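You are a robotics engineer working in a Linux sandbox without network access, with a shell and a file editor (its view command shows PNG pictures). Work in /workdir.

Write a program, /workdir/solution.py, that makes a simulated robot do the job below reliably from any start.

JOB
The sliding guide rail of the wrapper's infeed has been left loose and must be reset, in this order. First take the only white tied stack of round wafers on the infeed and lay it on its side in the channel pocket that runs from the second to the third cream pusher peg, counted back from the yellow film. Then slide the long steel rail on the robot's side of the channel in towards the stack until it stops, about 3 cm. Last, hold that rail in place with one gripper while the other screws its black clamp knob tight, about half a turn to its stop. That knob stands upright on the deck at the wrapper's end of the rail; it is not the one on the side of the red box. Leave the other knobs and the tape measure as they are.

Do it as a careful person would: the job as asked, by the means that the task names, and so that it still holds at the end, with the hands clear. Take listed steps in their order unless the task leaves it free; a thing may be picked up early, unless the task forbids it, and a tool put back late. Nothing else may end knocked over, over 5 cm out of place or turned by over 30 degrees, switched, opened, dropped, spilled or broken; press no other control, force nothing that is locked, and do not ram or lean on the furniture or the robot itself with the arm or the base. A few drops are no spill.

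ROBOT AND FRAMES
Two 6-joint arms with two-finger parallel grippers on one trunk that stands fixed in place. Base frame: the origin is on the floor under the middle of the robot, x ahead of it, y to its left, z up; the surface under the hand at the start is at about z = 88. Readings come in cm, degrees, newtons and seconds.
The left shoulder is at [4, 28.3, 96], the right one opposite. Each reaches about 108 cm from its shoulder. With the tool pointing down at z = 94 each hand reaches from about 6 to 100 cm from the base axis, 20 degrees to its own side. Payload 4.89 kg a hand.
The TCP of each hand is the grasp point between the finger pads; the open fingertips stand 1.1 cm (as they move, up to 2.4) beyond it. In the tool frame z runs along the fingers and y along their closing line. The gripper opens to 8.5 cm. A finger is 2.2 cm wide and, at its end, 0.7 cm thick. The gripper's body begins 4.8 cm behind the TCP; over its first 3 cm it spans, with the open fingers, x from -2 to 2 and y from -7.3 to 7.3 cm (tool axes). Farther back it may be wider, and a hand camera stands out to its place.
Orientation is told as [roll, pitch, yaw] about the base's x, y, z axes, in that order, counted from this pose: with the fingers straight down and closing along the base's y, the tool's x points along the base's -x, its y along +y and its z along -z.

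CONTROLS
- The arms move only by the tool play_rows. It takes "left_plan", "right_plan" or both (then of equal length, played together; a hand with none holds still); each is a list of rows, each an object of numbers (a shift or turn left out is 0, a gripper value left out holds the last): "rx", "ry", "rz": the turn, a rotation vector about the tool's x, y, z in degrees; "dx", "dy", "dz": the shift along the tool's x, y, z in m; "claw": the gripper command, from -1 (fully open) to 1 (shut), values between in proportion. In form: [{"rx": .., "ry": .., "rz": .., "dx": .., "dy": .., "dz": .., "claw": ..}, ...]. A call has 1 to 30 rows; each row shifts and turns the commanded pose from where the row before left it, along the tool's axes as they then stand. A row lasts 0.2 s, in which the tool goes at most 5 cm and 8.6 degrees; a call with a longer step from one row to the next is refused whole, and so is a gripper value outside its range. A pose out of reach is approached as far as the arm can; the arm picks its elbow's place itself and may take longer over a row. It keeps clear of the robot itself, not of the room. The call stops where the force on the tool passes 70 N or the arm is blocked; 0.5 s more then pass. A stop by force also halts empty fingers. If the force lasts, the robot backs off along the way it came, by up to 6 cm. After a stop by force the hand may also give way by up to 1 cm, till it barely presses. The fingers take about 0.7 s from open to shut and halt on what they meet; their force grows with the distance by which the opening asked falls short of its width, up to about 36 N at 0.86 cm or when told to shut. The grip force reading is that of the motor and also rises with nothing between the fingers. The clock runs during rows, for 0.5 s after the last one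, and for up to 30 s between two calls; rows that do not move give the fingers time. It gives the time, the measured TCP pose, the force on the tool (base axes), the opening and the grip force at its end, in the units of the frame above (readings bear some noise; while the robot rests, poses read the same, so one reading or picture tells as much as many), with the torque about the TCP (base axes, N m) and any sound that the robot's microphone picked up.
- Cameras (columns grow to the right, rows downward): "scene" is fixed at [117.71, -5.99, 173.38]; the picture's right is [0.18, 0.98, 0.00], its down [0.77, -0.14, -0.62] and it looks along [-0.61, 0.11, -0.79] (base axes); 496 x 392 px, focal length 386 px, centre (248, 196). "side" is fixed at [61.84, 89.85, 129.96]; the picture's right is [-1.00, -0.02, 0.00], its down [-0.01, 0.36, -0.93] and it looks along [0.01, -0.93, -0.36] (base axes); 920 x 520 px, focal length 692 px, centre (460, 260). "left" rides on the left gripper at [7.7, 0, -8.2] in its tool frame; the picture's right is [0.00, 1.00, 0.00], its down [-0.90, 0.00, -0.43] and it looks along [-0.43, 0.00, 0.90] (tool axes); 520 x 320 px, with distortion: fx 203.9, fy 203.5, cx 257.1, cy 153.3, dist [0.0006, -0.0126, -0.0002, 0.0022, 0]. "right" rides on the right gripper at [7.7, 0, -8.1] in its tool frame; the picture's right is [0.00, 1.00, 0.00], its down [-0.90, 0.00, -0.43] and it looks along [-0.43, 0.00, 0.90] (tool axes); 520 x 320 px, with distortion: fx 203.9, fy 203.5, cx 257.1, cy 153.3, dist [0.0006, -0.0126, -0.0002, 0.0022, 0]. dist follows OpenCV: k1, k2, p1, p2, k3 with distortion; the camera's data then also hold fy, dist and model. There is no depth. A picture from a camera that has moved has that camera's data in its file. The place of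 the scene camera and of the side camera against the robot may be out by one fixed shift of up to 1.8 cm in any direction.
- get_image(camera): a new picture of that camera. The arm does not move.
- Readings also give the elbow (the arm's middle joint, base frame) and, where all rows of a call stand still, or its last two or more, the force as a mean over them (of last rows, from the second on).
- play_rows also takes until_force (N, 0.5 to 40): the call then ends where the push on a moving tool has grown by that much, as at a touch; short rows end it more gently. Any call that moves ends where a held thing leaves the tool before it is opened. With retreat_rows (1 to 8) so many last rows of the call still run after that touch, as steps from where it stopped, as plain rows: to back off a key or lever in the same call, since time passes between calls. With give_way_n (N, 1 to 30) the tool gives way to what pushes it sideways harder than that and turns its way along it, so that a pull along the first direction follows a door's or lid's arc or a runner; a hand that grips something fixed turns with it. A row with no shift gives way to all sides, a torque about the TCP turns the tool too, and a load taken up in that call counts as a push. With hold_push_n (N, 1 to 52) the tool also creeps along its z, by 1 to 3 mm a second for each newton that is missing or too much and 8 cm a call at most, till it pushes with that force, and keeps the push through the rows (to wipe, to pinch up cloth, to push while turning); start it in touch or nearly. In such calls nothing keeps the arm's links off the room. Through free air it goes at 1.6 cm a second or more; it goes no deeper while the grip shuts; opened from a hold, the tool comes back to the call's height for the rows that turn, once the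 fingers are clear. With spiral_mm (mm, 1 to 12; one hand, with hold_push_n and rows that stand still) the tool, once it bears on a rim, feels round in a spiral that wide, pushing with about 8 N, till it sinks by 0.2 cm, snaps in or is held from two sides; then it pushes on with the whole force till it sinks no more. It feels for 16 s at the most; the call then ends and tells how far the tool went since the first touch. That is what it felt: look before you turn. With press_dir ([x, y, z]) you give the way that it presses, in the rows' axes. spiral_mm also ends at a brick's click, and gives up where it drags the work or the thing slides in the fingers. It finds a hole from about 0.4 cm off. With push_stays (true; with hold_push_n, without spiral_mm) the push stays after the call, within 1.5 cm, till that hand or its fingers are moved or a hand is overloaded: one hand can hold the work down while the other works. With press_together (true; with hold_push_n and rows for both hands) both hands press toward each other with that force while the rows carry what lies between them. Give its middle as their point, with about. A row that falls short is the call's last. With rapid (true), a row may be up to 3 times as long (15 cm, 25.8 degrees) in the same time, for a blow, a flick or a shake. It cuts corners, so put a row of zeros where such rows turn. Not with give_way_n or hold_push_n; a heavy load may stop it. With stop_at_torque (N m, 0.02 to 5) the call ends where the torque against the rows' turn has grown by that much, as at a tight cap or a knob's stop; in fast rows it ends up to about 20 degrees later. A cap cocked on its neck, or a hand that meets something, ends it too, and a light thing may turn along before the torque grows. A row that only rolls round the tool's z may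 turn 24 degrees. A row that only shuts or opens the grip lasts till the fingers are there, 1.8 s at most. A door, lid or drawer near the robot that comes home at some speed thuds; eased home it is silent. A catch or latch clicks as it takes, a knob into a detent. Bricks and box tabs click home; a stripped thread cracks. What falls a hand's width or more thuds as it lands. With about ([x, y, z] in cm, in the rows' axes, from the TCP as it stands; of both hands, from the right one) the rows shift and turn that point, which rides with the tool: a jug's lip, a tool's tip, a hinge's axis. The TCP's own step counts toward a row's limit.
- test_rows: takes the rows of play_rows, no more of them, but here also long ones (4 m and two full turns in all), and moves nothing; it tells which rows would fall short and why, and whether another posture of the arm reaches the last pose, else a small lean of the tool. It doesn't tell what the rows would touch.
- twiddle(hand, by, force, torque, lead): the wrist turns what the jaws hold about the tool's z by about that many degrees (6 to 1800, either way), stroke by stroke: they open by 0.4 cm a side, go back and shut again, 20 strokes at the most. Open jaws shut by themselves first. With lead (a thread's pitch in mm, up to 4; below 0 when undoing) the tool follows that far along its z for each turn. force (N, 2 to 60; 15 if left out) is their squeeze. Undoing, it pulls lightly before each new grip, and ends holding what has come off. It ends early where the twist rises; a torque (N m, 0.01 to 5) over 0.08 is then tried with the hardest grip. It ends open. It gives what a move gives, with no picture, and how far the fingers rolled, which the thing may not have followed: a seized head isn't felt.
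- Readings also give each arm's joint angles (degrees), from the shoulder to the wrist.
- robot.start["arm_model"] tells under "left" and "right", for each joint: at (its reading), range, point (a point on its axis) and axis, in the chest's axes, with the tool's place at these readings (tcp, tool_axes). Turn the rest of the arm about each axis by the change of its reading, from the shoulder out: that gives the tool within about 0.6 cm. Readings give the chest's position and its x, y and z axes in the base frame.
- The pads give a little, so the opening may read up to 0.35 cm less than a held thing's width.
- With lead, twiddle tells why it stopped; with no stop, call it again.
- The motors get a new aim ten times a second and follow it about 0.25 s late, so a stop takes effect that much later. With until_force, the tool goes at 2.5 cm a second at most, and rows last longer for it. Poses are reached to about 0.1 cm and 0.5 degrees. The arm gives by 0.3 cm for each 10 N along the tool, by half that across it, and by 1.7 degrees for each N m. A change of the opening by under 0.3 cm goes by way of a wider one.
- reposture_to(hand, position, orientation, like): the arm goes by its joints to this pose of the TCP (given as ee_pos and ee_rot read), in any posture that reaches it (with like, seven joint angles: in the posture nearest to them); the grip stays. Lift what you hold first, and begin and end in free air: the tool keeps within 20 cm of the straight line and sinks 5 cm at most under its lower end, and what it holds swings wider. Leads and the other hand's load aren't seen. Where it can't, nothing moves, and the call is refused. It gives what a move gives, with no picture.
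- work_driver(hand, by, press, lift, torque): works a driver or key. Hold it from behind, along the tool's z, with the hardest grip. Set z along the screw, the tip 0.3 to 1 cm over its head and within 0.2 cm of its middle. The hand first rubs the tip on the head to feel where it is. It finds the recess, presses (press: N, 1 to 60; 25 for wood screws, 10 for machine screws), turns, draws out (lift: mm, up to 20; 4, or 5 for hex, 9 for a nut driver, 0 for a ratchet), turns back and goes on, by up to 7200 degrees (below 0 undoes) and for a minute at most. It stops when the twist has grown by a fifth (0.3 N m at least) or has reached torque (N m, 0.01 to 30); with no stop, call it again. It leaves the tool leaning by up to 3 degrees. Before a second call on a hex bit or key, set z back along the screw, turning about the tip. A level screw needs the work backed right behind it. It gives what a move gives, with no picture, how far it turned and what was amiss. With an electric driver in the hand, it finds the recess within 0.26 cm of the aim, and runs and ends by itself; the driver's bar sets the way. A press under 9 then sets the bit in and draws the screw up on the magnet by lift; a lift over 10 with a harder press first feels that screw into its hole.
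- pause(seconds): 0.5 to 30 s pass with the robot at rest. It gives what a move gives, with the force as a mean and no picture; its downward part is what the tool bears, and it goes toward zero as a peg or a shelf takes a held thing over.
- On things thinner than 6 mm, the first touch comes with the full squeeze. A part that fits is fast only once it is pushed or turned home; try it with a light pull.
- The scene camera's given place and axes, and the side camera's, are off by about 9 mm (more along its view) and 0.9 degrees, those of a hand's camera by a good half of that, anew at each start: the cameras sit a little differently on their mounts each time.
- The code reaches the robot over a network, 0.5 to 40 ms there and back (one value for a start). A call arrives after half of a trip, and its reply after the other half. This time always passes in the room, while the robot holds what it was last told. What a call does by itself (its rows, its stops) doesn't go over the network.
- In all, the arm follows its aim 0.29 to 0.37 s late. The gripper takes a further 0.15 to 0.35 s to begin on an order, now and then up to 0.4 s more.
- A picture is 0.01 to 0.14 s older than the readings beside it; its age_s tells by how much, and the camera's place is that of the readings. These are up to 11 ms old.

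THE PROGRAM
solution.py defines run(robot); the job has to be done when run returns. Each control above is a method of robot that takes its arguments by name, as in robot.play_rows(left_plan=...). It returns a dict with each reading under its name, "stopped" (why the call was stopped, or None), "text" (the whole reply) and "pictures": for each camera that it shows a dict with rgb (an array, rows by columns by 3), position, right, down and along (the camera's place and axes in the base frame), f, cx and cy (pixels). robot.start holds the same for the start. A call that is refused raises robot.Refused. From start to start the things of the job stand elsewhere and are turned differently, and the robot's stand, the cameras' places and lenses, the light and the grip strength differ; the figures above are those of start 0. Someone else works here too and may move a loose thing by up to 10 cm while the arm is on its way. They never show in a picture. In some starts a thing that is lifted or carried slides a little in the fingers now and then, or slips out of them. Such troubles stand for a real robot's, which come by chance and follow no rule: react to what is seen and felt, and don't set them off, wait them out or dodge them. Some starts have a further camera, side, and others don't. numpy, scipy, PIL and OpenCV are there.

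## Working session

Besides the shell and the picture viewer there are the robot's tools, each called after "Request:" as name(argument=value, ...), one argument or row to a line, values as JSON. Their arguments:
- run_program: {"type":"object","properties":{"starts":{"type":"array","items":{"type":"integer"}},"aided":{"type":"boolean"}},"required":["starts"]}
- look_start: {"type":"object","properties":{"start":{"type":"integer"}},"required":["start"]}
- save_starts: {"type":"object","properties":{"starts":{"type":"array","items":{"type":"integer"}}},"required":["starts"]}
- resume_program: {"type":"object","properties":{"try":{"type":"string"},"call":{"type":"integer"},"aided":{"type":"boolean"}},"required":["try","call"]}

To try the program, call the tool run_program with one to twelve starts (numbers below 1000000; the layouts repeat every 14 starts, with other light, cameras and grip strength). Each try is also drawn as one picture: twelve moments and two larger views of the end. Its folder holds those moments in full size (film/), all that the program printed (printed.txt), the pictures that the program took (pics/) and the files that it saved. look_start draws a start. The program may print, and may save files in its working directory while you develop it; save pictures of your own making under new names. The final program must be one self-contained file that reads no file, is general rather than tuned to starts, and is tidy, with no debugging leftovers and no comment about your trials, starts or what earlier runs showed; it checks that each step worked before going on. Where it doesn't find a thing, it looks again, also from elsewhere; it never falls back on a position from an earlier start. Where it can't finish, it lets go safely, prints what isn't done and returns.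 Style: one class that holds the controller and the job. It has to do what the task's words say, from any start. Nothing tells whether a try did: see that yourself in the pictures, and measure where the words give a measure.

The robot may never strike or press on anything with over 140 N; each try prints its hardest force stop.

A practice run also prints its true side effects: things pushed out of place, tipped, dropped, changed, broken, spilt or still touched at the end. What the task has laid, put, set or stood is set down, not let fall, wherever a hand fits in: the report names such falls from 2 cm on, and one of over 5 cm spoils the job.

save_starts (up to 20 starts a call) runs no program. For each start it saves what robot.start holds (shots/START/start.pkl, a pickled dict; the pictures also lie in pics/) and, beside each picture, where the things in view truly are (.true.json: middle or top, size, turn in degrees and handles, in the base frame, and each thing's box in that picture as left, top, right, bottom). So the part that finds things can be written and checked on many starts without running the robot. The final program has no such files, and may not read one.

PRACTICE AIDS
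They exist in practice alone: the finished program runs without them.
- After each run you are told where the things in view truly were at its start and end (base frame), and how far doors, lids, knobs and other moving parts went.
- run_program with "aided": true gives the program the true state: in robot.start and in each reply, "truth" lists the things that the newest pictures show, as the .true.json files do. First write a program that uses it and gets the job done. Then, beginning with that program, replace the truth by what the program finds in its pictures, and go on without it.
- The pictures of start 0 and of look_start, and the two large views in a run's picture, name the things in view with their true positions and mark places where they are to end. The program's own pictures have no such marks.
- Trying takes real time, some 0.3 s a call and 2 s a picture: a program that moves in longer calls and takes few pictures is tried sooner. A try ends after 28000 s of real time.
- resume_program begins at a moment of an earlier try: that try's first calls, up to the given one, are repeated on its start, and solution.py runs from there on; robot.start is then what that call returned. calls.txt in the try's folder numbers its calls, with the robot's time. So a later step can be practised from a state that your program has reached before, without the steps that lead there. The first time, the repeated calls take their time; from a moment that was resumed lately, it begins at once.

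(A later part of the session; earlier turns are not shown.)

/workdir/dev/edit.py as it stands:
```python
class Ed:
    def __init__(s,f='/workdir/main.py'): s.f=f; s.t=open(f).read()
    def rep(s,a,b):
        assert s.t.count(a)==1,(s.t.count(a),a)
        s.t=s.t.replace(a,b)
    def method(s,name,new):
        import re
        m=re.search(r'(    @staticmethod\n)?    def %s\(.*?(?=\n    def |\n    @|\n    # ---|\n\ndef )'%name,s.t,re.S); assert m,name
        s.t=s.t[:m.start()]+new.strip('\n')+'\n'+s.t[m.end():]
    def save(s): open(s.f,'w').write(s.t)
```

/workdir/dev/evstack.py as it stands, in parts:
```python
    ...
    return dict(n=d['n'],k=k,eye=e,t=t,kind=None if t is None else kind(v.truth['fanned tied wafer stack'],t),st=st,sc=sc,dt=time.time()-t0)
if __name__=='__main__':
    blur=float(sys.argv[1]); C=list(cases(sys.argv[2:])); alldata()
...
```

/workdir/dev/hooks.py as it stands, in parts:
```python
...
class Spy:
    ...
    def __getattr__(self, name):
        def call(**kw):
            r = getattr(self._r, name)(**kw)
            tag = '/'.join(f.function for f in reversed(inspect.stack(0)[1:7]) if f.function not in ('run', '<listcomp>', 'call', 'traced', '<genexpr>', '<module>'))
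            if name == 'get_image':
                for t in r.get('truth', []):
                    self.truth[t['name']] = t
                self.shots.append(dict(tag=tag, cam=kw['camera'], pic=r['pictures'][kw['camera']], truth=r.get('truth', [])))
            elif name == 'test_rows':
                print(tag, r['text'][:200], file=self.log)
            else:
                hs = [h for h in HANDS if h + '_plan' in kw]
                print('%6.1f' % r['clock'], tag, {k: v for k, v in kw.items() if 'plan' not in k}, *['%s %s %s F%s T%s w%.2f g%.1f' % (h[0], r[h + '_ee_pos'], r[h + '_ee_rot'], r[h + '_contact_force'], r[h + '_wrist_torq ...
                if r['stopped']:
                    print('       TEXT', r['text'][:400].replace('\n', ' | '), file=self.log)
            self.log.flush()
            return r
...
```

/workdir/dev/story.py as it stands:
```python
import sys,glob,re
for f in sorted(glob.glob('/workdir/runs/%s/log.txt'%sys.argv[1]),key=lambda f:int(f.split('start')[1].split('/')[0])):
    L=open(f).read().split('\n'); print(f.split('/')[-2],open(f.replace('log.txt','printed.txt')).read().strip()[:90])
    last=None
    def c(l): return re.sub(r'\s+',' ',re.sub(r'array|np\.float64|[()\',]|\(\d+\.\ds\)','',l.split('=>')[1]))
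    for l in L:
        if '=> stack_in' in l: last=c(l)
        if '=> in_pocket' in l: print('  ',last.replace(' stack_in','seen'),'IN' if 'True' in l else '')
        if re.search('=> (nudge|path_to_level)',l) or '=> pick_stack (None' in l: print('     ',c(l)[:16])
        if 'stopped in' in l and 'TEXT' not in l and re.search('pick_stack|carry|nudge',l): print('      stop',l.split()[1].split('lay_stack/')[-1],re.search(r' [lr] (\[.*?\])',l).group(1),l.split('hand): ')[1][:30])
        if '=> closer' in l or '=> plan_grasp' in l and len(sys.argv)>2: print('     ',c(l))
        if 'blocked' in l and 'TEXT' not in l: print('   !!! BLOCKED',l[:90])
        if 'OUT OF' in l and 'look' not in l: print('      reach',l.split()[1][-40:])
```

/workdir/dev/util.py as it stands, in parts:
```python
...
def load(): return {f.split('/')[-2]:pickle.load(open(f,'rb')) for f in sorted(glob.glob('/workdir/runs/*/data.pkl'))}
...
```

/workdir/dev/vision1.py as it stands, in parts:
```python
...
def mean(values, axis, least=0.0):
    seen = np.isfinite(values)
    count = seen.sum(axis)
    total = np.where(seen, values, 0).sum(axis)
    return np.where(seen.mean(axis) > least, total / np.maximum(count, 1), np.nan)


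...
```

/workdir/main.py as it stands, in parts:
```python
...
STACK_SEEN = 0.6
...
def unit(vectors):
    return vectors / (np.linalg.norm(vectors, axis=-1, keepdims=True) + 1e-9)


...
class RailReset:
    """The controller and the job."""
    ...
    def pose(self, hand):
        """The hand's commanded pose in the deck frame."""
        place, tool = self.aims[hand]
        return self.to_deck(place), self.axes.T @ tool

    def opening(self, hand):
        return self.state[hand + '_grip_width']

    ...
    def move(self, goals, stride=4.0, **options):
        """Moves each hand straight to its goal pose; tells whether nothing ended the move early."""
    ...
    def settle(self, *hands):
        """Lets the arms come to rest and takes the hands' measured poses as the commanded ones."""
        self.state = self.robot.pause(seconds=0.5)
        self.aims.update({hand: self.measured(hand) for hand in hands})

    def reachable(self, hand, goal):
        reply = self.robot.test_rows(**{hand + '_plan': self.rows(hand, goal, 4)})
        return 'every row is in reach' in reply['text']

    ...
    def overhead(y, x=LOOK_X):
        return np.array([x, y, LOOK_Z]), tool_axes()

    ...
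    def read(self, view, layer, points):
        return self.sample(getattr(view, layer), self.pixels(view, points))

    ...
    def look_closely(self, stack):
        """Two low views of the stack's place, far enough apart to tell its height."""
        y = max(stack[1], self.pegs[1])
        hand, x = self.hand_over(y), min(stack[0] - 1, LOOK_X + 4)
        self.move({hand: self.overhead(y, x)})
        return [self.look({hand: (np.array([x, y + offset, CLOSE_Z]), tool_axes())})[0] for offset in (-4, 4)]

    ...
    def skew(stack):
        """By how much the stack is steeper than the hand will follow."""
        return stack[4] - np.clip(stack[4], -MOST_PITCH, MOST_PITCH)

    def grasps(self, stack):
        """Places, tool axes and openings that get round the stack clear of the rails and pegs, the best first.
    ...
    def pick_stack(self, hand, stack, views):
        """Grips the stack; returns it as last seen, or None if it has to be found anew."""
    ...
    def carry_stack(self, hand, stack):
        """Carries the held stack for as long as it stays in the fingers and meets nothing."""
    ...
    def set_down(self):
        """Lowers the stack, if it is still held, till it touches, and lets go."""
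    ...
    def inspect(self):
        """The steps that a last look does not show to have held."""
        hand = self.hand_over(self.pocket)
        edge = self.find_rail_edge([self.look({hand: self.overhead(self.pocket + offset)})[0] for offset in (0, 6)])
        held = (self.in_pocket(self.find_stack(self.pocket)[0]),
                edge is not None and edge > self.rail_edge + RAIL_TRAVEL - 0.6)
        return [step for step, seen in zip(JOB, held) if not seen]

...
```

Request:
run_program(
  starts=[15,43,44,45],
  aided=true,
)

```text
start 15: the program ran to its end; ended at 739 s after 567 calls; force stops 0; side effects: stack tipped; picture: runs/013_start15/film.png
truly, at the start (base frame, cm): fanned tied wafer stack middle [83.4, 36.8, 91.8], turned -134.0 degrees; head feed pocket top [85.0, -8.7, 88.0], turned -90.0 degrees; sliding guide rail middle [74.7, 41.2, 90.3], slid to 3.0 (shut 0.0, open 3.0); head clamp knob middle [67.8, -35.0, 90.6], turned to 170.0 degrees (shut 0.0, open 180.0); tape measure middle [69.6, 35.0, 91.4], turned -90.0 degrees
truly, at the end (base frame, cm): fanned tied wafer stack middle [83.3, -5.8, 91.9], turned 173.0 degrees; head feed pocket top [85.0, -8.7, 88.0], turned -90.0 degrees; sliding guide rail middle [74.7, 41.2, 90.3], slid to 3.0 (shut 0.0, open 3.0); head clamp knob middle [67.8, -35.0, 90.6], turned to 170.0 degrees (shut 0.0, open 180.0); tape measure middle [69.6, 35.0, 91.4], turned -90.0 degrees; chain pusher middle [85.0, -19.5, 88.2], slid to -0.0 (shut -10.4, open 0.4); chain pusher middle [85.0, 45.0, 88.2], slid to -0.0 (shut -10.4, open 0.4); chain pusher middle [85.0, -41.0, 88.2], slid to -0.0 (shut -10.4, open 0.4); chain pusher middle [85.0, 23.5, 88.2], slid to -0.0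 (shut -10.4, open 0.4); heater switch middle [50.0, -61.0, 94.1], turned to 60.0 degrees (shut 0.0, open 60.0); start button middle [41.0, -60.0, 93.7], slid to -0.0 (shut 0.0, open 0.5); former width knob middle [73.6, -60.0, 94.0], turned to 0.0 degrees (shut 0.0, open 270.0); wafer crumb middle [87.1, 55.0, 88.1], turned -65.0 degrees; chain carrier middle [85.4, -19.5, 79.4], slid to 0.0 (shut -153.4, open 57.8); chain carrier middle [85.5, 23.5, 79.4], slid to -0.0 (shut -110.4, open 100.8); former cheek middle [80.4, -59.3, 92.4], slid to 0.0 (shut 0.0, open 1.2)
truly, parts that move: sliding guide rail slides from 0 (shut) to 30 (open) mm: 30 at the start, 30 to 30 on the way, 30 at the end; head clamp knob turns from 0 (shut) to 180 (open) degrees: 170 at the start, 170 to 170 on the way, 170 at the end; chain pusher slides from -104 (shut) to 4 (open) mm: -0 at the start, -0 to -0 on the way, -0 at the end; former cheek slides from 0 (shut) to 12 (open) mm: 0 at the start, 0 to 0 on the way, 0 at the end; former width knob turns from 0 (shut) to 270 (open) degrees: 0 at the start, 0 to 0 on the way, 0 at the end; unwind roller turns from 0 (shut) to 360 (open) degrees: -0.1 at the start, -0.1 to -0.1 on the way, -0.1 at the end; heater switch turns from 0 (shut) to 60 (open) degrees: 60 at the start, 60 to 60 on the way, 60 at the end; start button slides from 0 (shut) to 5 (open) mm: -0 at the start, -0 to -0 on the way, -0 at the end
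Stopped: the stack could not be laid in the pocket.
Not done: laying the stack in its pocket, sliding the rail in, tightening the knob, the last check.

start 43: the program ran to its end; ended at 301 s after 218 calls; force stops 0; side effects: none; picture: runs/013_start43/film.png
truly, at the start (base frame, cm): fanned tied wafer stack middle [83.4, 36.8, 91.8], turned -134.0 degrees; head feed pocket top [85.0, -8.7, 88.0], turned -90.0 degrees; sliding guide rail middle [74.7, 41.3, 90.3], slid to 3.0 (shut 0.0, open 3.0); head clamp knob middle [67.8, -35.0, 90.6], turned to 170.0 degrees (shut 0.0, open 180.0); tape measure middle [69.6, 35.0, 91.4], turned -90.0 degrees
truly, at the end (base frame, cm): fanned tied wafer stack middle [84.9, -8.9, 91.6], turned -93.0 degrees; head feed pocket top [85.0, -8.7, 88.0], turned -90.0 degrees; sliding guide rail middle [77.7, 41.3, 90.3], slid to 0.0 (shut 0.0, open 3.0); head clamp knob middle [67.8, -35.0, 90.6], turned to -0.0 degrees (shut 0.0, open 180.0); tape measure middle [70.0, 34.9, 91.3], turned -92.0 degrees; chain pusher middle [85.0, 45.1, 88.2], slid to -0.0 (shut -10.4, open 0.4); chain pusher middle [85.0, -19.4, 88.2], slid to -0.0 (shut -10.4, open 0.4); chain pusher middle [85.0, -40.9, 88.2], slid to -0.0 (shut -10.4, open 0.4); heater switch middle [50.1, -61.0, 94.1], turned to 60.0 degrees (shut 0.0, open 60.0); chain pusher middle [85.0, 23.5, 88.2], slid to -0.0 (shut -10.4, open 0.4); former width knob middle [73.7, -60.0, 94.0], turned to 0.0 degrees (shut 0.0, open 270.0); start button middle [41.0, -60.0, 93.7], slid to -0.0 (shut 0.0, open 0.5); chain carrier middle [85.4, 33.2, 79.4], slid to 0.0 (shut -100.8, open 110.4); chain pusher middle [85.0, -31.3, 78.2], slid to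 -0.0 (shut -0.4, open 10.4); chain pusher middle [85.0, 33.2, 78.2], slid to -0.0 (shut -0.4, open 10.4); chain carrier middle [85.4, 45.1, 79.4], slid to 0.0 (shut -89.0, open 122.3)
truly, parts that move: sliding guide rail slides from 0 (shut) to 30 (open) mm: 30 at the start, -0 to 30 on the way, 0 at the end; head clamp knob turns from 0 (shut) to 180 (open) degrees: 170 at the start, -0 to 170 on the way, -0 at the end; chain pusher slides from -104 (shut) to 4 (open) mm: -0 at the start, -0 to -0 on the way, -0 at the end; chain carrier slides from -1008 (shut) to 1104 (open) mm: 0 at the start, 0 to 0 on the way, 0 at the end; chain pusher slides from -4 (shut) to 104 (open) mm: -0 at the start, -0 to -0 on the way, -0 at the end; chain carrier slides from -890 (shut) to 1223 (open) mm: 0 at the start, 0 to 0 on the way, 0 at the end; chain carrier slides from -793 (shut) to 1320 (open) mm: 0 at the start, 0 to 0 on the way, 0 at the end; former cheek slides from 0 (shut) to 12 (open) mm: 0 at the start, 0 to 0 on the way, 0 at the end
Done.

start 44: the program ran to its end; ended at 354 s after 273 calls; force stops 0; side effects: none; picture: runs/013_start44/film.png
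truly, at the start (base frame, cm): fanned tied wafer stack middle [84.6, 35.9, 91.7], turned -4.0 degrees; head feed pocket top [85.0, -13.7, 88.0], turned -90.0 degrees; sliding guide rail middle [74.7, 36.2, 90.3], slid to 3.0 (shut 0.0, open 3.0); head clamp knob middle [67.8, -40.0, 90.6], turned to 170.0 degrees (shut 0.0, open 180.0); tape measure middle [52.0, 26.5, 91.3], turned -90.0 degrees; chain pusher middle [85.0, -24.5, 88.2], slid to -0.0 (shut -10.4, open 0.4)
truly, at the end (base frame, cm): fanned tied wafer stack middle [84.9, -13.6, 91.6], turned -90.0 degrees; head feed pocket top [85.0, -13.7, 88.0], turned -90.0 degrees; sliding guide rail middle [77.7, 36.2, 90.3], slid to 0.0 (shut 0.0, open 3.0); head clamp knob middle [67.8, -40.0, 90.6], turned to -0.0 degrees (shut 0.0, open 180.0); tape measure middle [52.0, 26.5, 91.3], turned -90.0 degrees; chain pusher middle [85.0, 40.0, 88.2], slid to -0.0 (shut -10.4, open 0.4); chain pusher middle [85.0, -24.5, 88.2], slid to -0.0 (shut -10.4, open 0.4); chain pusher middle [85.0, -46.0, 88.2], slid to -0.0 (shut -10.4, open 0.4); chain pusher middle [85.0, 18.5, 88.2], slid to -0.0 (shut -10.4, open 0.4); heater switch middle [50.0, -66.0, 94.1], turned to 60.0 degrees (shut 0.0, open 60.0); former width knob middle [73.6, -65.0, 94.0], turned to 0.0 degrees (shut 0.0, open 270.0); chain carrier middle [85.4, -36.4, 79.4], slid to 0.0 (shut -165.3, open 46.0); chain carrier middle [85.5, 28.1, 79.4], slid to 0.0 (shut -100.8, open 110.4); chain carrier middle [85.4, -24.5, 79.4], slid to 0.0 (shut -153.4, open 57.8); chain pusher middle [85.0, 28.1, 78.2], slid to -0.0 (shut -0.4, open 10.4); chain carrier middle [85.4, -46.0, 79.4], slid to 0.0 (shut -175.0, open 36.3)
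truly, parts that move: sliding guide rail slides from 0 (shut) to 30 (open) mm: 30 at the start, 0 to 30 on the way, 0 at the end; head clamp knob turns from 0 (shut) to 180 (open) degrees: 170 at the start, -0 to 170 on the way, -0 at the end; chain pusher slides from -104 (shut) to 4 (open) mm: -0 at the start, -0 to -0 on the way, -0 at the end; chain carrier slides from -1320 (shut) to 793 (open) mm: 0 at the start, 0 to 0 on the way, 0 at the end; chain carrier slides from -1438 (shut) to 675 (open) mm: 0 at the start, 0 to 0 on the way, 0 at the end; chain carrier slides from -1104 (shut) to 1008 (open) mm: 0 at the start, 0 to 0 on the way, -0 at the end; chain carrier slides from -1223 (shut) to 890 (open) mm: 0 at the start, 0 to 0 on the way, 0 at the end; chain carrier slides from -1534 (shut) to 578 (open) mm: 0 at the start, 0 to 0 on the way, 0 at the end
Done.

start 45: the program ran to its end; ended at 364 s after 253 calls; force stops 0; side effects: none; picture: runs/013_start45/film.png
truly, at the start (base frame, cm): fanned tied wafer stack middle [83.6, 37.8, 91.7], turned 93.0 degrees; head feed pocket top [85.0, -8.7, 88.0], turned -90.0 degrees; sliding guide rail middle [74.7, 41.2, 90.3], slid to 3.0 (shut 0.0, open 3.0); head clamp knob middle [67.8, -35.0, 90.6], turned to 170.0 degrees (shut 0.0, open 180.0); tape measure middle [45.4, 35.0, 91.3], turned -90.0 degrees; heater switch middle [50.0, -61.0, 94.1], turned to 60.0 degrees (shut 0.0, open 60.0); chain pusher middle [85.0, -19.5, 88.2], slid to -0.0 (shut -10.4, open 0.4); chain pusher middle [85.0, 23.5, 88.2], slid to -0.0 (shut -10.4, open 0.4); start button middle [41.0, -60.0, 93.7], slid to -0.0 (shut 0.0, open 0.5)
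truly, at the end (base frame, cm): fanned tied wafer stack middle [85.0, -8.7, 91.6], turned 90.0 degrees; head feed pocket top [85.0, -8.7, 88.0], turned -90.0 degrees; sliding guide rail middle [77.7, 41.2, 90.3], slid to -0.0 (shut 0.0, open 3.0); head clamp knob middle [67.8, -35.0, 90.6], turned to -0.0 degrees (shut 0.0, open 180.0); tape measure middle [45.4, 35.0, 91.3], turned -90.0 degrees; chain pusher middle [85.0, 45.0, 88.2], slid to -0.0 (shut -10.4, open 0.4); chain pusher middle [85.0, -19.5, 88.2], slid to -0.0 (shut -10.4, open 0.4); chain pusher middle [85.0, 23.5, 88.2], slid to -0.0 (shut -10.4, open 0.4); chain pusher middle [85.0, -41.0, 88.2], slid to -0.0 (shut -10.4, open 0.4); heater switch middle [50.0, -61.0, 94.1], turned to 60.0 degrees (shut 0.0, open 60.0); start button middle [41.0, -60.0, 93.7], slid to -0.0 (shut 0.0, open 0.5); former width knob middle [73.6, -60.0, 94.0], turned to 0.0 degrees (shut 0.0, open 270.0); chain carrier middle [85.4, -31.4, 79.4], slid to 0.0 (shut -165.3, open 46.0); chain carrier middle [85.4, -19.5, 79.4], slid to 0.0 (shut -153.4, open 57.8); chain carrier middle [85.5, 23.5, 79.4], slid to 0.0 (shut -110.4, open 100.8); former cheek middle [80.4, -59.3, 92.4], slid to 0.0 (shut 0.0, open 1.2)
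truly, parts that move: sliding guide rail slides from 0 (shut) to 30 (open) mm: 30 at the start, -0 to 30 on the way, -0 at the end; head clamp knob turns from 0 (shut) to 180 (open) degrees: 170 at the start, -0 to 170 on the way, -0 at the end; heater switch turns from 0 (shut) to 60 (open) degrees: 60 at the start, 60 to 60 on the way, 60 at the end; chain pusher slides from -104 (shut) to 4 (open) mm: -0 at the start, -0 to -0 on the way, -0 at the end; start button slides from 0 (shut) to 5 (open) mm: -0 at the start, -0 to -0 on the way, -0 at the end; former cheek slides from 0 (shut) to 12 (open) mm: 0 at the start, 0 to 0 on the way, 0 at the end; former width knob turns from 0 (shut) to 270 (open) degrees: 0 at the start, 0 to 0 on the way, 0 at the end; unwind roller turns from 0 (shut) to 360 (open) degrees: -0.1 at the start, -0.1 to -0.1 on the way, -0.1 at the end
Done.
```

```bash
cd /workdir && python dev/story.py '013*'
```

```text
013_start15 Stopped: the stack could not be laid in the pocket.
Not done: laying the stack in its pock
   seen [-1.5 36.8 3.7 46. 0. ] 0.77 TRUE [-1.54 36.8 3.8 ] -134.0 0 3.1s 
       closer [-0.12 -0.1 0. 1. 0. ] 0.86
   seen [ -1.58 17.18 2.8 0. -90. ] 0.98 TRUE [-2.28 16.8 3.9 ] -127.0 81 3.0s 
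       closer [ 0.78 -0.15 -0.06 0. 0. ] 0.79
       path_to_level 0
   seen [ -1.05 13.57 3.7 -83. 0. ] 0.97 TRUE [-1.08 13.3 3.7 ] -83.0 60 3.0s 
       closer [ 0.02 -0.1 0. -0.5 0. ] 0.98
   seen [ -3.12 -4.25 3.24 0. -90. ] 1.09 TRUE [-3.32 -4.39 4. ] -55.0 83 3.1s 
       closer [0. 0.2 0.38 0. 0. ] 0.86
       path_to_level 0
      reach ay_stack/dropping_carry/carry_stack/move
      reach ck/set_down/release/draw_back/shift/move
      reach lay_stack/shift/move
   seen [ -0.75 -5.3 2.49 0. -90. ] 0.87 TRUE [-1.62 -5.7 3.9 ] -129.0 81 3.1s 
       closer [ 0.75 -0.12 0.28 0. 0. ] 0.82
       path_to_level 0
      reach ay_stack/dropping_carry/carry_stack/move
      reach ck/set_down/release/draw_back/shift/move
      reach lay_stack/shift/move
   seen [ -0.75 -5.27 2.86 0. -90. ] 0.89 TRUE [-1.62 -4.9 3.9 ] 142.0 81 3.2s 
       closer [ 0.98 0.02 -0.16 0. 0. ] 0.94
       path_to_level 0
      reach ay_stack/dropping_carry/carry_stack/move
      reach ck/set_down/release/draw_back/shift/move
      reach lay_stack/shift/move
   seen [ -1.2 -5.74 3.21 0. -90. ] 0.95 TRUE [-1.12 -5.2 3.9 ] 59.0 81 3.0s 
       closer [-0.3 0.13 0.66 0. 0. ] 0.85
       path_to_level 0
      reach ay_stack/dropping_carry/carry_stack/move
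      reach ck/set_down/release/draw_back/shift/move
      reach lay_stack/shift/move
   seen [ -1.03 -6.09 3.02 0. -90. ] 0.96 TRUE [-0.92 -6.2 3.9 ] -26.0 81 2.9s 
       closer [-0.38 0.05 0.81 0. 0. ] 0.87
       path_to_level 0
      reach ay_stack/dropping_carry/carry_stack/move
      reach ck/set_down/release/draw_back/shift/move
      reach lay_stack/shift/move
   seen [ -1.05 -5.86 3.3 0. -90. ] 0.89 TRUE [-1.42 -6.5 3.9 ] -109.0 81 2.7s 
       closer [ 0.07 -0.25 0.16 0. 0. ] 0.86
       path_to_level 0
      reach ay_stack/dropping_carry/carry_stack/move
      reach ck/set_down/release/draw_back/shift/move
      reach lay_stack/shift/move
   seen [ -1.05 -5.24 3.05 0. -90. ] 0.75 TRUE [-1.62 -5. 3.9 ] 169.0 81 2.7s 
       closer [ 1.55 0.22 -0.59 0. 0. ] 0.77
       pick_stack None
   seen [ -1.13 -5.17 3.36 0. -90. ] 0.79 TRUE [-1.62 -5. 3.9 ] 169.0 81 3.0s 
       closer [ 1.55 0.1 -0.88 0. 0. ] 0.78
       pick_stack None
   seen [ -0.7 -5.23 3.05 0. -90. ] 0.74 TRUE [-1.62 -5. 3.9 ] 169.0 81 3.0s 
       closer [ 1.25 0.18 -0.66 0. 0. ] 0.81
       pick_stack None
   seen [ -0.6 -5.15 3.05 0. -90. ] 0.85 TRUE [-1.62 -5. 3.9 ] 169.0 81 2.7s 
       closer [ 1.18 0.08 -0.72 0. 0. ] 0.81
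       path_to_level 0
      reach ay_stack/dropping_carry/carry_stack/move
      reach ck/set_down/release/draw_back/shift/move
      reach lay_stack/shift/move
   seen [ -1.12 -5.65 3.33 0. -90. ] 0.9 TRUE [-1.22 -5.2 3.9 ] 80.0 81 3.1s 
       closer [-0.1 -0.07 0.34 0. 0. ] 0.88
       path_to_level 0
      reach ay_stack/dropping_carry/carry_stack/move
      reach ck/set_down/release/draw_back/shift/move
      reach lay_stack/shift/move
   seen [ -1.18 -5.69 3.39 0. -90. ] 0.98 TRUE [-0.82 -5.8 3.9 ] -11.0 81 3.2s 
       closer [-0.48 -0.15 0.69 0. 0. ] 0.86
       path_to_level 0
      reach ay_stack/dropping_carry/carry_stack/move
      reach ck/set_down/release/draw_back/shift/move
      reach lay_stack/shift/move
   seen [ -1.23 -5.97 3.21 0. -90. ] 0.92 TRUE [-1.42 -6.4 3.9 ] -100.0 81 2.4s 
       closer [ 0.65 -0.08 0.03 0. 0. ] 0.88
       path_to_level 0
      reach ay_stack/dropping_carry/carry_stack/move
      reach ck/set_down/release/draw_back/shift/move
      reach lay_stack/shift/move
      reach let_go/release/draw_back/shift/move
013_start43 Done.
   seen [-1.57 36.85 3.7 45.75 0. ] 1.03 TRUE [-1.63 36.8 3.8 ] -134.0 0 3.1s 
       closer [0.03 0.12 0. 1.25 0. ] 1.09
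   seen [ -1.77 27.85 3.7 -88.5 0. ] 1.07 TRUE [-1.94 27.9 3.7 ] -87.0 0 2.9s 
       closer [-0.1 0.25 0. 1. 0. ] 1.16
   seen [ -3.55 25.7 5.64 -95. -22. ] 0.9 TRUE [-3.45 26.21 5.2 ] -95.0 68 2.0s 
       closer [ 0.2 1.1 -0.62 0.5 15.75] 1.09
   seen [ -0.3 -9. 3.7 -94.5 0. ] 1.1 TRUE [-0.41 -8.9 3.6 ] -94.0 99 3.2s IN
   seen [ -0.02 -8.85 3.7 -90.25 0. ] 1.17 TRUE [-0.21 -8.9 3.6 ] -93.0 97 2.9s IN
013_start44 Done.
   seen [-0.32 35.85 3.7 -3. 0. ] 1.0 TRUE [-0.23 35.9 3.7 ] -4.0 0 3.2s 
       closer [-0.03 0.03 0. 1.5 0. ] 0.95
   seen [ -3.35 12.19 3.49 0. -90. ] 1.06 TRUE [-3.07 11.81 4. ] -61.0 82 3.3s 
       closer [-0.05 -0.07 0.28 0. 0. ] 0.77
       path_to_level 0
   seen [ -0.95 7.52 3.7 -82.75 0. ] 1.01 TRUE [-0.88 7.4 3.7 ] -83.0 135 2.0s 
       closer [ 0.05 0.3 0. -2.5 0. ] 0.9
   seen [-3.45 -1.65 5.76 85.5 10.75] 1.03 TRUE [-3.4 -1.49 5.7 ] -96.0 124 3.2s 
       closer [ 0.2 0.35 -0.31 -2. 6. ] 1.14
   seen [ -0.1 -13.4 3.7 -91.25 0. ] 1.02 TRUE [ -0.02 -13.6 3.6 ] -90.0 114 3.0s IN
   seen [ 0.1 -13.38 3.7 -91.25 0. ] 1.1 TRUE [ -0.02 -13.6 3.6 ] -90.0 114 3.1s IN
013_start45 Done.
   seen [ -1.22 37.75 3.7 -87.25 0. ] 0.91 TRUE [-1.48 37.8 3.7 ] 93.0 0 3.1s 
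       closer [-0.28 0.12 0. 1.5 0. ] 1.13
   seen [ 0. 30.52 3.7 -90. 0. ] 1.0 TRUE [-0.05 30.7 3.6 ] 90.0 33 3.1s 
       closer [-0.05 0.42 0. 2. 0. ] 1.01
      stop dropping_carry/move [81.82, 36.81, 97.36] the held thing left the tool; 
   seen [ -0.02 34.25 3.7 -89. 0. ] 0.93 TRUE [-0.07 34.5 3.6 ] 90.0 53 2.2s 
       closer [-0.03 0.45 0. -0.5 0. ] 0.93
      stop dropping_carry/carry_stack/move [81.66, 6.92, 97.32] the held thing left the tool; 
   seen [ 0.05 15.25 3.7 -90.25 0. ] 1.02 TRUE [ 0. 15.4 3.6] 90.0 84 3.2s 
       closer [-0.1 0.57 0. 2.25 0. ] 1.0
   seen [ 0.1 -8.72 3.7 -91.25 0. ] 0.9 TRUE [ 0.08 -8.7 3.6 ] 90.0 93 2.9s IN
   seen [ 0.13 -8.73 3.7 -90.75 0. ] 1.02 TRUE [ 0.08 -8.7 3.6 ] 90.0 93 2.9s IN
```

```bash
cd /workdir && grep -A7 "=> path_to_level" runs/013_start15/log.txt | grep -v -E "TEXT|settle" | sed -n 7,22p | cut -c1-200; python - <<'E'
import pickle,numpy as np
np.set_printoptions(precision=2,suppress=True,linewidth=200)
s=pickle.load(open('/workdir/runs/013_start15/data2.pkl','rb'))['start']
print(s['arm_model']['right'])
print({k:v for k,v in s.items() if 'chest' in k or 'joint' in k})
E
```

```text
--
   => path_to_level  (0.0s)
 214.3 lay_stack/dropping_carry/carry_stack/move {} r [81.6, -4.18, 97.09] [-0.1, -20.1, 0.0] F[0.1, 0.1, -1.2] T[0.01, -0.03, 0.04] w7.35 g32.9  
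 217.3 lay_stack/dropping_carry/carry_stack/move {} r [83.64, -5.56, 97.04] [0.1, -20.0, -84.4] F[-0.4, 0.1, -1.0] T[0.08, -0.06, 0.02] w7.35 g33.4  OUT OF REACH
 220.3 lay_stack/set_down/feel/move {'until_force': 5.0} r [83.56, -5.52, 94.84] [0.1, -20.0, -84.5] F[1.1, -0.4, 0.7] T[-0.01, 0.03, -0.01] w7.35 g32.8 stopped in row 7 (right hand): the force on the
 222.6 lay_stack/set_down/release/grip {} r [83.63, -5.51, 94.85] [0.1, -20.0, -84.5] F[0.0, -0.2, 1.0] T[0.02, 0.01, -0.01] w8.14 g0.0  
--
   => path_to_level  (0.0s)
 262.8 lay_stack/dropping_carry/carry_stack/move {} r [84.14, -5.4, 96.63] [0.1, -19.5, 0.0] F[0.3, 0.8, -0.4] T[-0.01, -0.02, -0.02] w7.41 g32.0  
 266.0 lay_stack/dropping_carry/carry_stack/move {} r [83.66, -5.73, 96.54] [0.1, -19.8, -85.8] F[-0.1, 0.3, 0.0] T[-0.02, 0.01, 0.01] w7.41 g31.8  OUT OF REACH
 269.2 lay_stack/set_down/feel/move {'until_force': 5.0} r [83.68, -5.7, 93.9] [0.2, -19.8, -85.9] F[0.0, 0.4, 0.5] T[0.01, 0.05, 0.02] w7.41 g32.4 stopped in row 8 (right hand): the force on the tool
 271.4 lay_stack/set_down/release/grip {} r [83.68, -5.7, 93.9] [0.2, -19.8, -85.9] F[0.5, 0.0, -0.8] T[0.01, 0.0, 0.01] w8.19 g0.0  
--
   => path_to_level  (0.0s)
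 313.2 lay_stack/dropping_carry/carry_stack/move {} r [83.91, -5.27, 96.88] [-0.3, -19.9, 0.4] F[1.0, -0.9, 0.3] T[-0.03, -0.03, 0.0] w7.38 g34.1  
 316.2 lay_stack/dropping_carry/carry_stack/move {} r [83.82, -5.73, 96.84] [0.0, -20.2, -83.8] F[-0.1, 0.1, -0.9] T[0.01, 0.03, -0.06] w7.38 g33.5  OUT OF REACH
{'at': [9.68, 0.64, 0.0, 79.6, 80.26, 90.0, 9.69], 'range': [[-170.0, 170.0], [-95.0, 112.0], [0.0, 0.0], [2.0, 164.0], [-66.0, 273.0], [-170.0, 170.0], [-175.0, 175.0]], 'point': [[6.0, -42.0, 0.0], [3.68, -28.4, 0.0], [3.68, -28.4, 0.0], [6.35, -41.23, 42.5], [44.44, -34.73, 49.14], [42.3, -22.21, 49.14], [52.16, -20.53, 39.14]], 'axis': [[0.0, 0.0, 1.0], [-0.1682, 0.9858, 0.0], [0.0, 0.0, 0.0], [-0.1682, 0.9858, 0.0], [0.1682, -0.9858, 0.0], [-0.9858, -0.1682, -0.0001], [0.0001, 0.0, -1.0]], 'slides': [False, False, False, False, False, False, False], 'tcp': [52.16, -20.53, 24.93], 'tool_axes': [[-1.0, 0.0002, -0.0001], [0.0002, 1.0, 0.0], [0.0001, 0.0, -1.0]]}
{'left_joint angles': [11.9, 2.7, 0.0, 79.7, 82.4, 90.0, 11.9], 'right_joint angles': [9.7, 0.6, 0.0, 79.6, 80.3, 90.0, 9.7], 'chest position': [0.01, 0.01, 96.01], 'chest axes': [[1.0, -0.0002, 0.0], [0.0002, 1.0, 0.0], [0.0, 0.0, 1.0]]}
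```

```bash
cd /workdir && python - <<'E'
import sys; sys.path.insert(0,'dev')
from edit import Ed
e=Ed()
e.rep('''        turned = Rotation.from_euler('z', side * 90 - stack[3], degrees=True).as_matrix() @ picked
''','')
e.rep("(free, turned, 1.0), (free, level, 1.0)","(free, picked, 1.0), (free, level, 1.0)")
e.rep('''            if score < STACK_SEEN or np.linalg.norm(again[:2] - stack[:2]) > 1.2 or abs(again[3] - stack[3]) > 12:
''','''            moved = np.linalg.norm(np.cross(unit(stack[:3] - self.eye(closer)), again[:3] - stack[:3]))
            if score < STACK_SEEN or moved > 1.2 or abs(again[3] - stack[3]) > 12:
''')
e.save()
E
cat > dev/kin.py <<'E'
"""Offline kinematic stand-in for the robot: finds moves that fall short."""
import sys,pickle,inspect; sys.path.insert(0,'/workdir')
import numpy as np, main as M
from types import SimpleNamespace
from scipy.spatial.transform import Rotation as R
S=pickle.load(open('/workdir/runs/013_start15/data2.pkl','rb'))['start']
IDX=[0,1,3,4,5,6]
def rot(a,t):
    K=np.array([[0,-a[2],a[1]],[a[2],0,-a[0]],[-a[1],a[0],0]]); return np.eye(3)+np.sin(t)*K+(1-np.cos(t))*K@K
class Arm:
    def __init__(s,h):
        m=S['arm_model'][h]; g=lambda k:np.array(m[k],float)[IDX]
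        s.q0=np.radians(g('at')); s.lim=np.radians(g('range')); s.P=g('point')+[0,0,96]; s.A=g('axis'); s.tcp=np.array(m['tcp'])+[0,0,96]
        s.T=np.array(m['tool_axes']).T; s.q=s.q0.copy()
    def fk(s,q):
        Rm=np.eye(3); t=np.zeros(3); P=[];A=[]
        for p,a,d in zip(s.P,s.A,q-s.q0):
            P.append(Rm@p+t); A.append(Rm@a); r=rot(a,d); t=t+Rm@(p-r@p); Rm=Rm@r
        return Rm@s.tcp+t,Rm@s.T,np.array(P),np.array(A)
    def ik(s,q,p,T):
        q=q.copy()
        for _ in range(40):
            c,C,P,A=s.fk(q); D=T@C.T; w=0.5*np.array([D[2,1]-D[1,2],D[0,2]-D[2,0],D[1,0]-D[0,1]]); e=np.r_[p-c,20*w]
            if np.linalg.norm(e)<0.03: return q,True
            J=np.vstack([np.cross(A,c-P).T,20*A.T]); d=np.linalg.solve(J.T@J+0.3*np.eye(6),J.T@e)
            q=np.clip(q+d/max(1,abs(d).max()/0.2),s.lim[:,0],s.lim[:,1])
        return q,False
class Fake:
    Refused=Exception
    def __init__(s):
        s.arm={h:Arm(h) for h in M.HANDS}; s.w={h:8.5 for h in M.HANDS}; s.short=[]; s.width=7.4; s.housing=[]; s.start=s.reply()
    def reply(s,text=''):
        r=dict(stopped=None,text=text)
        for h,a in s.arm.items():
            p,T,_,_=a.fk(a.q); r[h+'_ee_pos']=p; r[h+'_ee_rot']=R.from_matrix(T@np.diag([-1,1,-1])).as_euler('xyz',degrees=True); r[h+'_grip_width']=s.w[h]
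        return r
    def go(s,h,rows,sub=1):
        a=s.arm[h]; q=a.q; p,T,_,_=a.fk(q)
        for r in rows:
            p=p+T@np.array([r.get(k,0) for k in('dx','dy','dz')])*100; T=T@R.from_rotvec([r.get(k,0) for k in('rx','ry','rz')],degrees=True).as_matrix()
            q2,ok=a.ik(q,p,T)
            if not ok: return q,False
            q=q2
            if sub and h=='right': s.housing.append(a.fk(q)[2][3:5])
        return q,True
    def play_rows(s,**k):
        text=''
        for h in M.HANDS:
            rows=k.get(h+'_plan')
            if not rows: continue
            if 'claw' in rows[0]: s.w[h]=(1-rows[0]['claw'])*4.25 or s.width; continue
            s.arm[h].q,ok=s.go(h,rows)
            if not ok:
                text='out of reach'; s.short.append(h[0]+':'+'/'.join(f.function for f in reversed(inspect.stack(0)[2:5]) if f.function not in('<module>','one')))
        return s.reply(text)
    def test_rows(s,**k):
        (n,rows),=k.items(); return dict(text='every row is in reach' if s.go(n[:-5],rows,0)[1] else 'short')
    def pause(s,**k): return s.reply()
class Job(M.RailReset):
    def look(s,goals):
        s.move(goals); s.settle(*goals); return [SimpleNamespace(hand=h) for h in goals]
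    def fit_stack(s,views,g): return g,1.0
    def eye(s,v): return np.array([0,0,30.])
    def nudge(s,h,st):
        n=len(s.robot.short); p=s.pose(h)[0]; M.RailReset.nudge(s,h,st); s.robot.short.append('NUDGE' if np.linalg.norm(p-s.pose(h)[0])>0.01 else 'STUCK')
def one(Xc,Yk,st):
    f=Fake(); j=Job(f); j.origin=np.array([Xc,0,88.]); j.pegs=Yk-6+21.5*np.arange(8); j.pocket=j.pegs[1:3].mean(); j.film=Yk-13.; j.rail_edge=-7.
    j.move({h:j.overhead(y) for h,y in(('left',Yk+78),('right',Yk+20))}); f.short=[]; f.housing=[]
    st=np.array(st,float); h=j.look_closely(st)[0].hand
    if j.pick_stack(h,st,[]) is not None:
        j.carrier=h; j.carry_stack(h,st); end=j.pose(h)[0]; j.set_down()
        if abs(j.skew(st))<=8 and abs(end[1]-j.pocket)>5.1: f.short.append('ENDS%+.0f'%(end[1]-j.pocket))
    H=np.array(f.housing).reshape(-1,3) if f.housing else np.zeros((1,3))
    H=H[(H[:,2]<128)]
    return f.short,(H[:,1].min()-Yk if len(H) else 99)
def states(Yk):
    P=Yk-6+21.5*np.arange(8)
    for k in (1,2,3):
        for d in (5.5,10.75,16):
            y=P[k]+d
            for x in (-3.3,-2,-1.2,0):
                for yaw in (88,-88): yield 'along',[x,y,3.7,yaw,0]
            for yaw in (0,45,-45): yield 'cross',[-1.4,y,3.7,yaw,0]
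            for x in (-3.2,-1.4,0.3): yield 'upright',[x,y,3.3,0,-90]
    for k in (1,2,3,4):
        for yaw in (86,-86):
            for d in (-3,3):
                if k>1 or d>0:
                    for pitch in (20,32): yield 'prop',[-3.3,P[k]+d,5.0,yaw,pitch*np.sign(d*yaw)]
            if k>1: yield 'wedge',[-3.7,P[k],6.1,yaw,0]
if __name__=='__main__':
    for Xc,Yk in eval(sys.argv[1]):
        print('==',Xc,Yk); lo=99
        for name,st in states(Yk):
            if len(sys.argv)>2 and name not in sys.argv[2]: continue
            short,near=one(Xc,Yk,st); short=[x for x in short if 'draw_back' not in x]
            if near<lo: lo,who=near,(name,st)
            if short and short!=['NUDGE']: print(name,np.round(st,1).tolist(),' '.join(short),flush=True)
        print('nearest wrist point to film',round(lo,1),who)
E
(timeout 560 python dev/kin.py '[(85,-35)]' > /tmp/k1.txt 2>&1 &  timeout 560 python dev/kin.py '[(85,-40)]' > /tmp/k2.txt 2>&1; wait); cat /tmp/k1.txt /tmp/k2.txt | cut -c1-170
```

```text
== 85 -35
along [-2.0, -3.5, 3.7, 88.0, 0.0] r:look_closely r:look_closely/look
along [-2.0, -3.5, 3.7, -88.0, 0.0] r:look_closely r:look_closely/look
along [-1.2, -3.5, 3.7, 88.0, 0.0] r:look_closely r:look_closely/look
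along [-1.2, -3.5, 3.7, -88.0, 0.0] r:look_closely r:look_closely/look
along [0.0, -3.5, 3.7, 88.0, 0.0] r:look_closely r:look_closely/look
along [0.0, -3.5, 3.7, -88.0, 0.0] r:look_closely r:look_closely/look
cross [-1.4, -3.5, 3.7, 0.0, 0.0] r:look_closely r:look_closely/look
cross [-1.4, -3.5, 3.7, 45.0, 0.0] r:look_closely r:look_closely/look
cross [-1.4, -3.5, 3.7, -45.0, 0.0] r:look_closely r:look_closely/look
upright [-1.4, -3.5, 3.3, 0.0, -90.0] r:look_closely r:look_closely/look
upright [0.3, -3.5, 3.3, 0.0, -90.0] r:look_closely r:look_closely/look
== 85 -40
along [-2.0, 2.5, 3.7, 88.0, 0.0] l:look_closely l:look_closely/look
along [-2.0, 2.5, 3.7, -88.0, 0.0] l:look_closely l:look_closely/look
along [-1.2, 2.5, 3.7, 88.0, 0.0] l:look_closely l:look_closely/look
along [-1.2, 2.5, 3.7, -88.0, 0.0] l:look_closely l:look_closely/look
along [0.0, 2.5, 3.7, 88.0, 0.0] l:look_closely l:look_closely/look
along [0.0, 2.5, 3.7, -88.0, 0.0] l:look_closely l:look_closely/look
cross [-1.4, 2.5, 3.7, 0.0, 0.0] l:look_closely l:look_closely/look
cross [-1.4, 2.5, 3.7, 45.0, 0.0] l:look_closely l:look_closely/look
cross [-1.4, 2.5, 3.7, -45.0, 0.0] l:look_closely l:look_closely/look
upright [-1.4, 2.5, 3.3, 0.0, -90.0] l:look_closely l:look_closely/look
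upright [0.3, 2.5, 3.3, 0.0, -90.0] l:look_closely l:look_closely/look
```

```bash
cd /workdir && python - <<'E'
t=open('dev/kin.py').read()
t=t.replace("    def eye(s,v)","""    def grasps(s,st):
        peg=s.pegs[abs(s.pegs-st[1]).argmin()]; key=tuple(np.round(st-[0,peg,0,0,0],2))
        if key not in CACHE: CACHE[key]=[(p-peg*M.ALONG,t,o) for p,t,o in M.RailReset.grasps(s,st)]
        return [(p+peg*M.ALONG,t,o) for p,t,o in CACHE[key]]
    def eye(s,v)""").replace("IDX=[","CACHE={}\nIDX=[").replace("if 'draw_back' not in x]","if 'draw_back' not in x and 'look_closely' not in x]")
open('dev/kin.py','w').write(t)
E
export OMP_NUM_THREADS=1; (timeout 570 python dev/kin.py '[(85,-35),(80,-35),(75,-45)]' > /tmp/k1.txt 2>&1 &  timeout 570 python dev/kin.py '[(85,-40),(80,-45),(85,-45)]' > /tmp/k2.txt 2>&1; wait); cat /tmp/k1.txt /tmp/k2.txt | cut -c1-170
```

```text
== 85 -35
prop [-3.3, -16.5, 5.0, 86.0, 32.0] r:carry_stack
prop [-3.3, -16.5, 5.0, -86.0, -32.0] r:carry_stack
prop [-3.3, 20.5, 5.0, 86.0, -32.0] l:carry_stack
nearest wrist point to film -2.7 ('upright', [-3.2, np.float64(-3.5), 3.3, 0, -90])
== 80 -35
nearest wrist point to film -2.8 ('upright', [-3.2, np.float64(-3.5), 3.3, 0, -90])
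== 75 -45
prop [-3.3, -5.0, 5.0, 86.0, 32.0] r:carry_stack
nearest wrist point to film -1.2 ('upright', [-3.2, np.float64(-13.5), 3.3, 0, -90])
== 85 -40
prop [-3.3, -21.5, 5.0, -86.0, -32.0] r:carry_stack
prop [-3.3, 0.0, 5.0, -86.0, -32.0] r:carry_stack
prop [-3.3, 15.5, 5.0, 86.0, -32.0] l:carry_stack
prop [-3.3, 15.5, 5.0, -86.0, 32.0] l:carry_stack
nearest wrist point to film -2.1 ('upright', [-3.2, np.float64(-8.5), 3.3, 0, -90])
== 80 -45
prop [-3.3, -5.0, 5.0, 86.0, 32.0] r:carry_stack
prop [-3.3, -5.0, 5.0, -86.0, -32.0] r:carry_stack
prop [-3.3, 10.5, 5.0, 86.0, -32.0] l:carry_stack
prop [-3.3, 10.5, 5.0, -86.0, 32.0] l:carry_stack
nearest wrist point to film -1.3 ('upright', [-3.2, np.float64(-13.5), 3.3, 0, -90])
== 85 -45
along [-2.0, 2.8, 3.7, 88.0, 0.0] ENDS+24
along [-2.0, 2.8, 3.7, -88.0, 0.0] ENDS+20
along [-1.2, 2.8, 3.7, 88.0, 0.0] ENDS+22
along [-1.2, 2.8, 3.7, -88.0, 0.0] ENDS+22
along [0.0, 2.8, 3.7, 88.0, 0.0] ENDS+20
along [0.0, 2.8, 3.7, -88.0, 0.0] ENDS+24
cross [-1.4, 2.8, 3.7, 0.0, 0.0] ENDS+22
cross [-1.4, 2.8, 3.7, 45.0, 0.0] ENDS+22
cross [-1.4, 2.8, 3.7, -45.0, 0.0] ENDS+22
along [-2.0, 8.0, 3.7, 88.0, 0.0] ENDS+22
along [-2.0, 8.0, 3.7, -88.0, 0.0] ENDS+20
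along [-1.2, 8.0, 3.7, 88.0, 0.0] ENDS+22
along [-1.2, 8.0, 3.7, -88.0, 0.0] ENDS+22
along [0.0, 8.0, 3.7, 88.0, 0.0] ENDS+20
along [0.0, 8.0, 3.7, -88.0, 0.0] ENDS+24
cross [-1.4, 8.0, 3.7, 0.0, 0.0] ENDS+23
cross [-1.4, 8.0, 3.7, 45.0, 0.0] ENDS+22
cross [-1.4, 8.0, 3.7, -45.0, 0.0] ENDS+22
along [-2.0, 19.0, 3.7, 88.0, 0.0] ENDS+22
along [-2.0, 19.0, 3.7, -88.0, 0.0] ENDS+20
along [-1.2, 19.0, 3.7, 88.0, 0.0] ENDS+22
along [-1.2, 19.0, 3.7, -88.0, 0.0] ENDS+22
along [0.0, 19.0, 3.7, 88.0, 0.0] ENDS+20
along [0.0, 19.0, 3.7, -88.0, 0.0] ENDS+23
cross [-1.4, 19.0, 3.7, 0.0, 0.0] ENDS+23
cross [-1.4, 19.0, 3.7, 45.0, 0.0] ENDS+22
cross [-1.4, 19.0, 3.7, -45.0, 0.0] ENDS+22
along [-2.0, 24.2, 3.7, 88.0, 0.0] ENDS+22
along [-2.0, 24.2, 3.7, -88.0, 0.0] ENDS+22
along [-1.2, 24.2, 3.7, 88.0, 0.0] ENDS+22
along [-1.2, 24.2, 3.7, -88.0, 0.0] ENDS+22
along [0.0, 24.2, 3.7, 88.0, 0.0] ENDS+20
along [0.0, 24.2, 3.7, -88.0, 0.0] ENDS+24
cross [-1.4, 24.2, 3.7, 0.0, 0.0] ENDS+22
cross [-1.4, 24.2, 3.7, 45.0, 0.0] ENDS+22
cross [-1.4, 24.2, 3.7, -45.0, 0.0] ENDS+22
along [-2.0, 29.5, 3.7, 88.0, 0.0] ENDS+24
along [-2.0, 29.5, 3.7, -88.0, 0.0] ENDS+22
along [-1.2, 29.5, 3.7, 88.0, 0.0] ENDS+22
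along [-1.2, 29.5, 3.7, -88.0, 0.0] ENDS+22
along [0.0, 29.5, 3.7, 88.0, 0.0] ENDS+20
along [0.0, 29.5, 3.7, -88.0, 0.0] ENDS+24
cross [-1.4, 29.5, 3.7, 0.0, 0.0] ENDS+23
cross [-1.4, 29.5, 3.7, 45.0, 0.0] ENDS+22
cross [-1.4, 29.5, 3.7, -45.0, 0.0] ENDS+22
prop [-3.3, -5.0, 5.0, 86.0, 32.0] r:pick_stack/look r:carry_stack
prop [-3.3, -5.0, 5.0, -86.0, -32.0] r:carry_stack
prop [-3.3, 10.5, 5.0, 86.0, -20.0] ENDS+24
prop [-3.3, 10.5, 5.0, 86.0, -32.0] l:carry_stack
prop [-3.3, 16.5, 5.0, 86.0, 20.0] ENDS+20
wedge [-3.7, 13.5, 6.1, 86.0, 0.0] ENDS+22
prop [-3.3, 10.5, 5.0, -86.0, 20.0] ENDS+23
prop [-3.3, 10.5, 5.0, -86.0, 32.0] l:carry_stack
prop [-3.3, 16.5, 5.0, -86.0, -20.0] ENDS+20
wedge [-3.7, 13.5, 6.1, -86.0, 0.0] ENDS+22
prop [-3.3, 32.0, 5.0, 86.0, -20.0] ENDS+23
prop [-3.3, 38.0, 5.0, 86.0, 20.0] ENDS+20
wedge [-3.7, 35.0, 6.1, 86.0, 0.0] ENDS+22
prop [-3.3, 32.0, 5.0, -86.0, 20.0] ENDS+23
prop [-3.3, 38.0, 5.0, -86.0, -20.0] ENDS+20
wedge [-3.7, 35.0, 6.1, -86.0, 0.0] ENDS+21
nearest wrist point to film -1.4 ('upright', [-3.2, np.float64(-13.5), 3.3, 0, -90])
```

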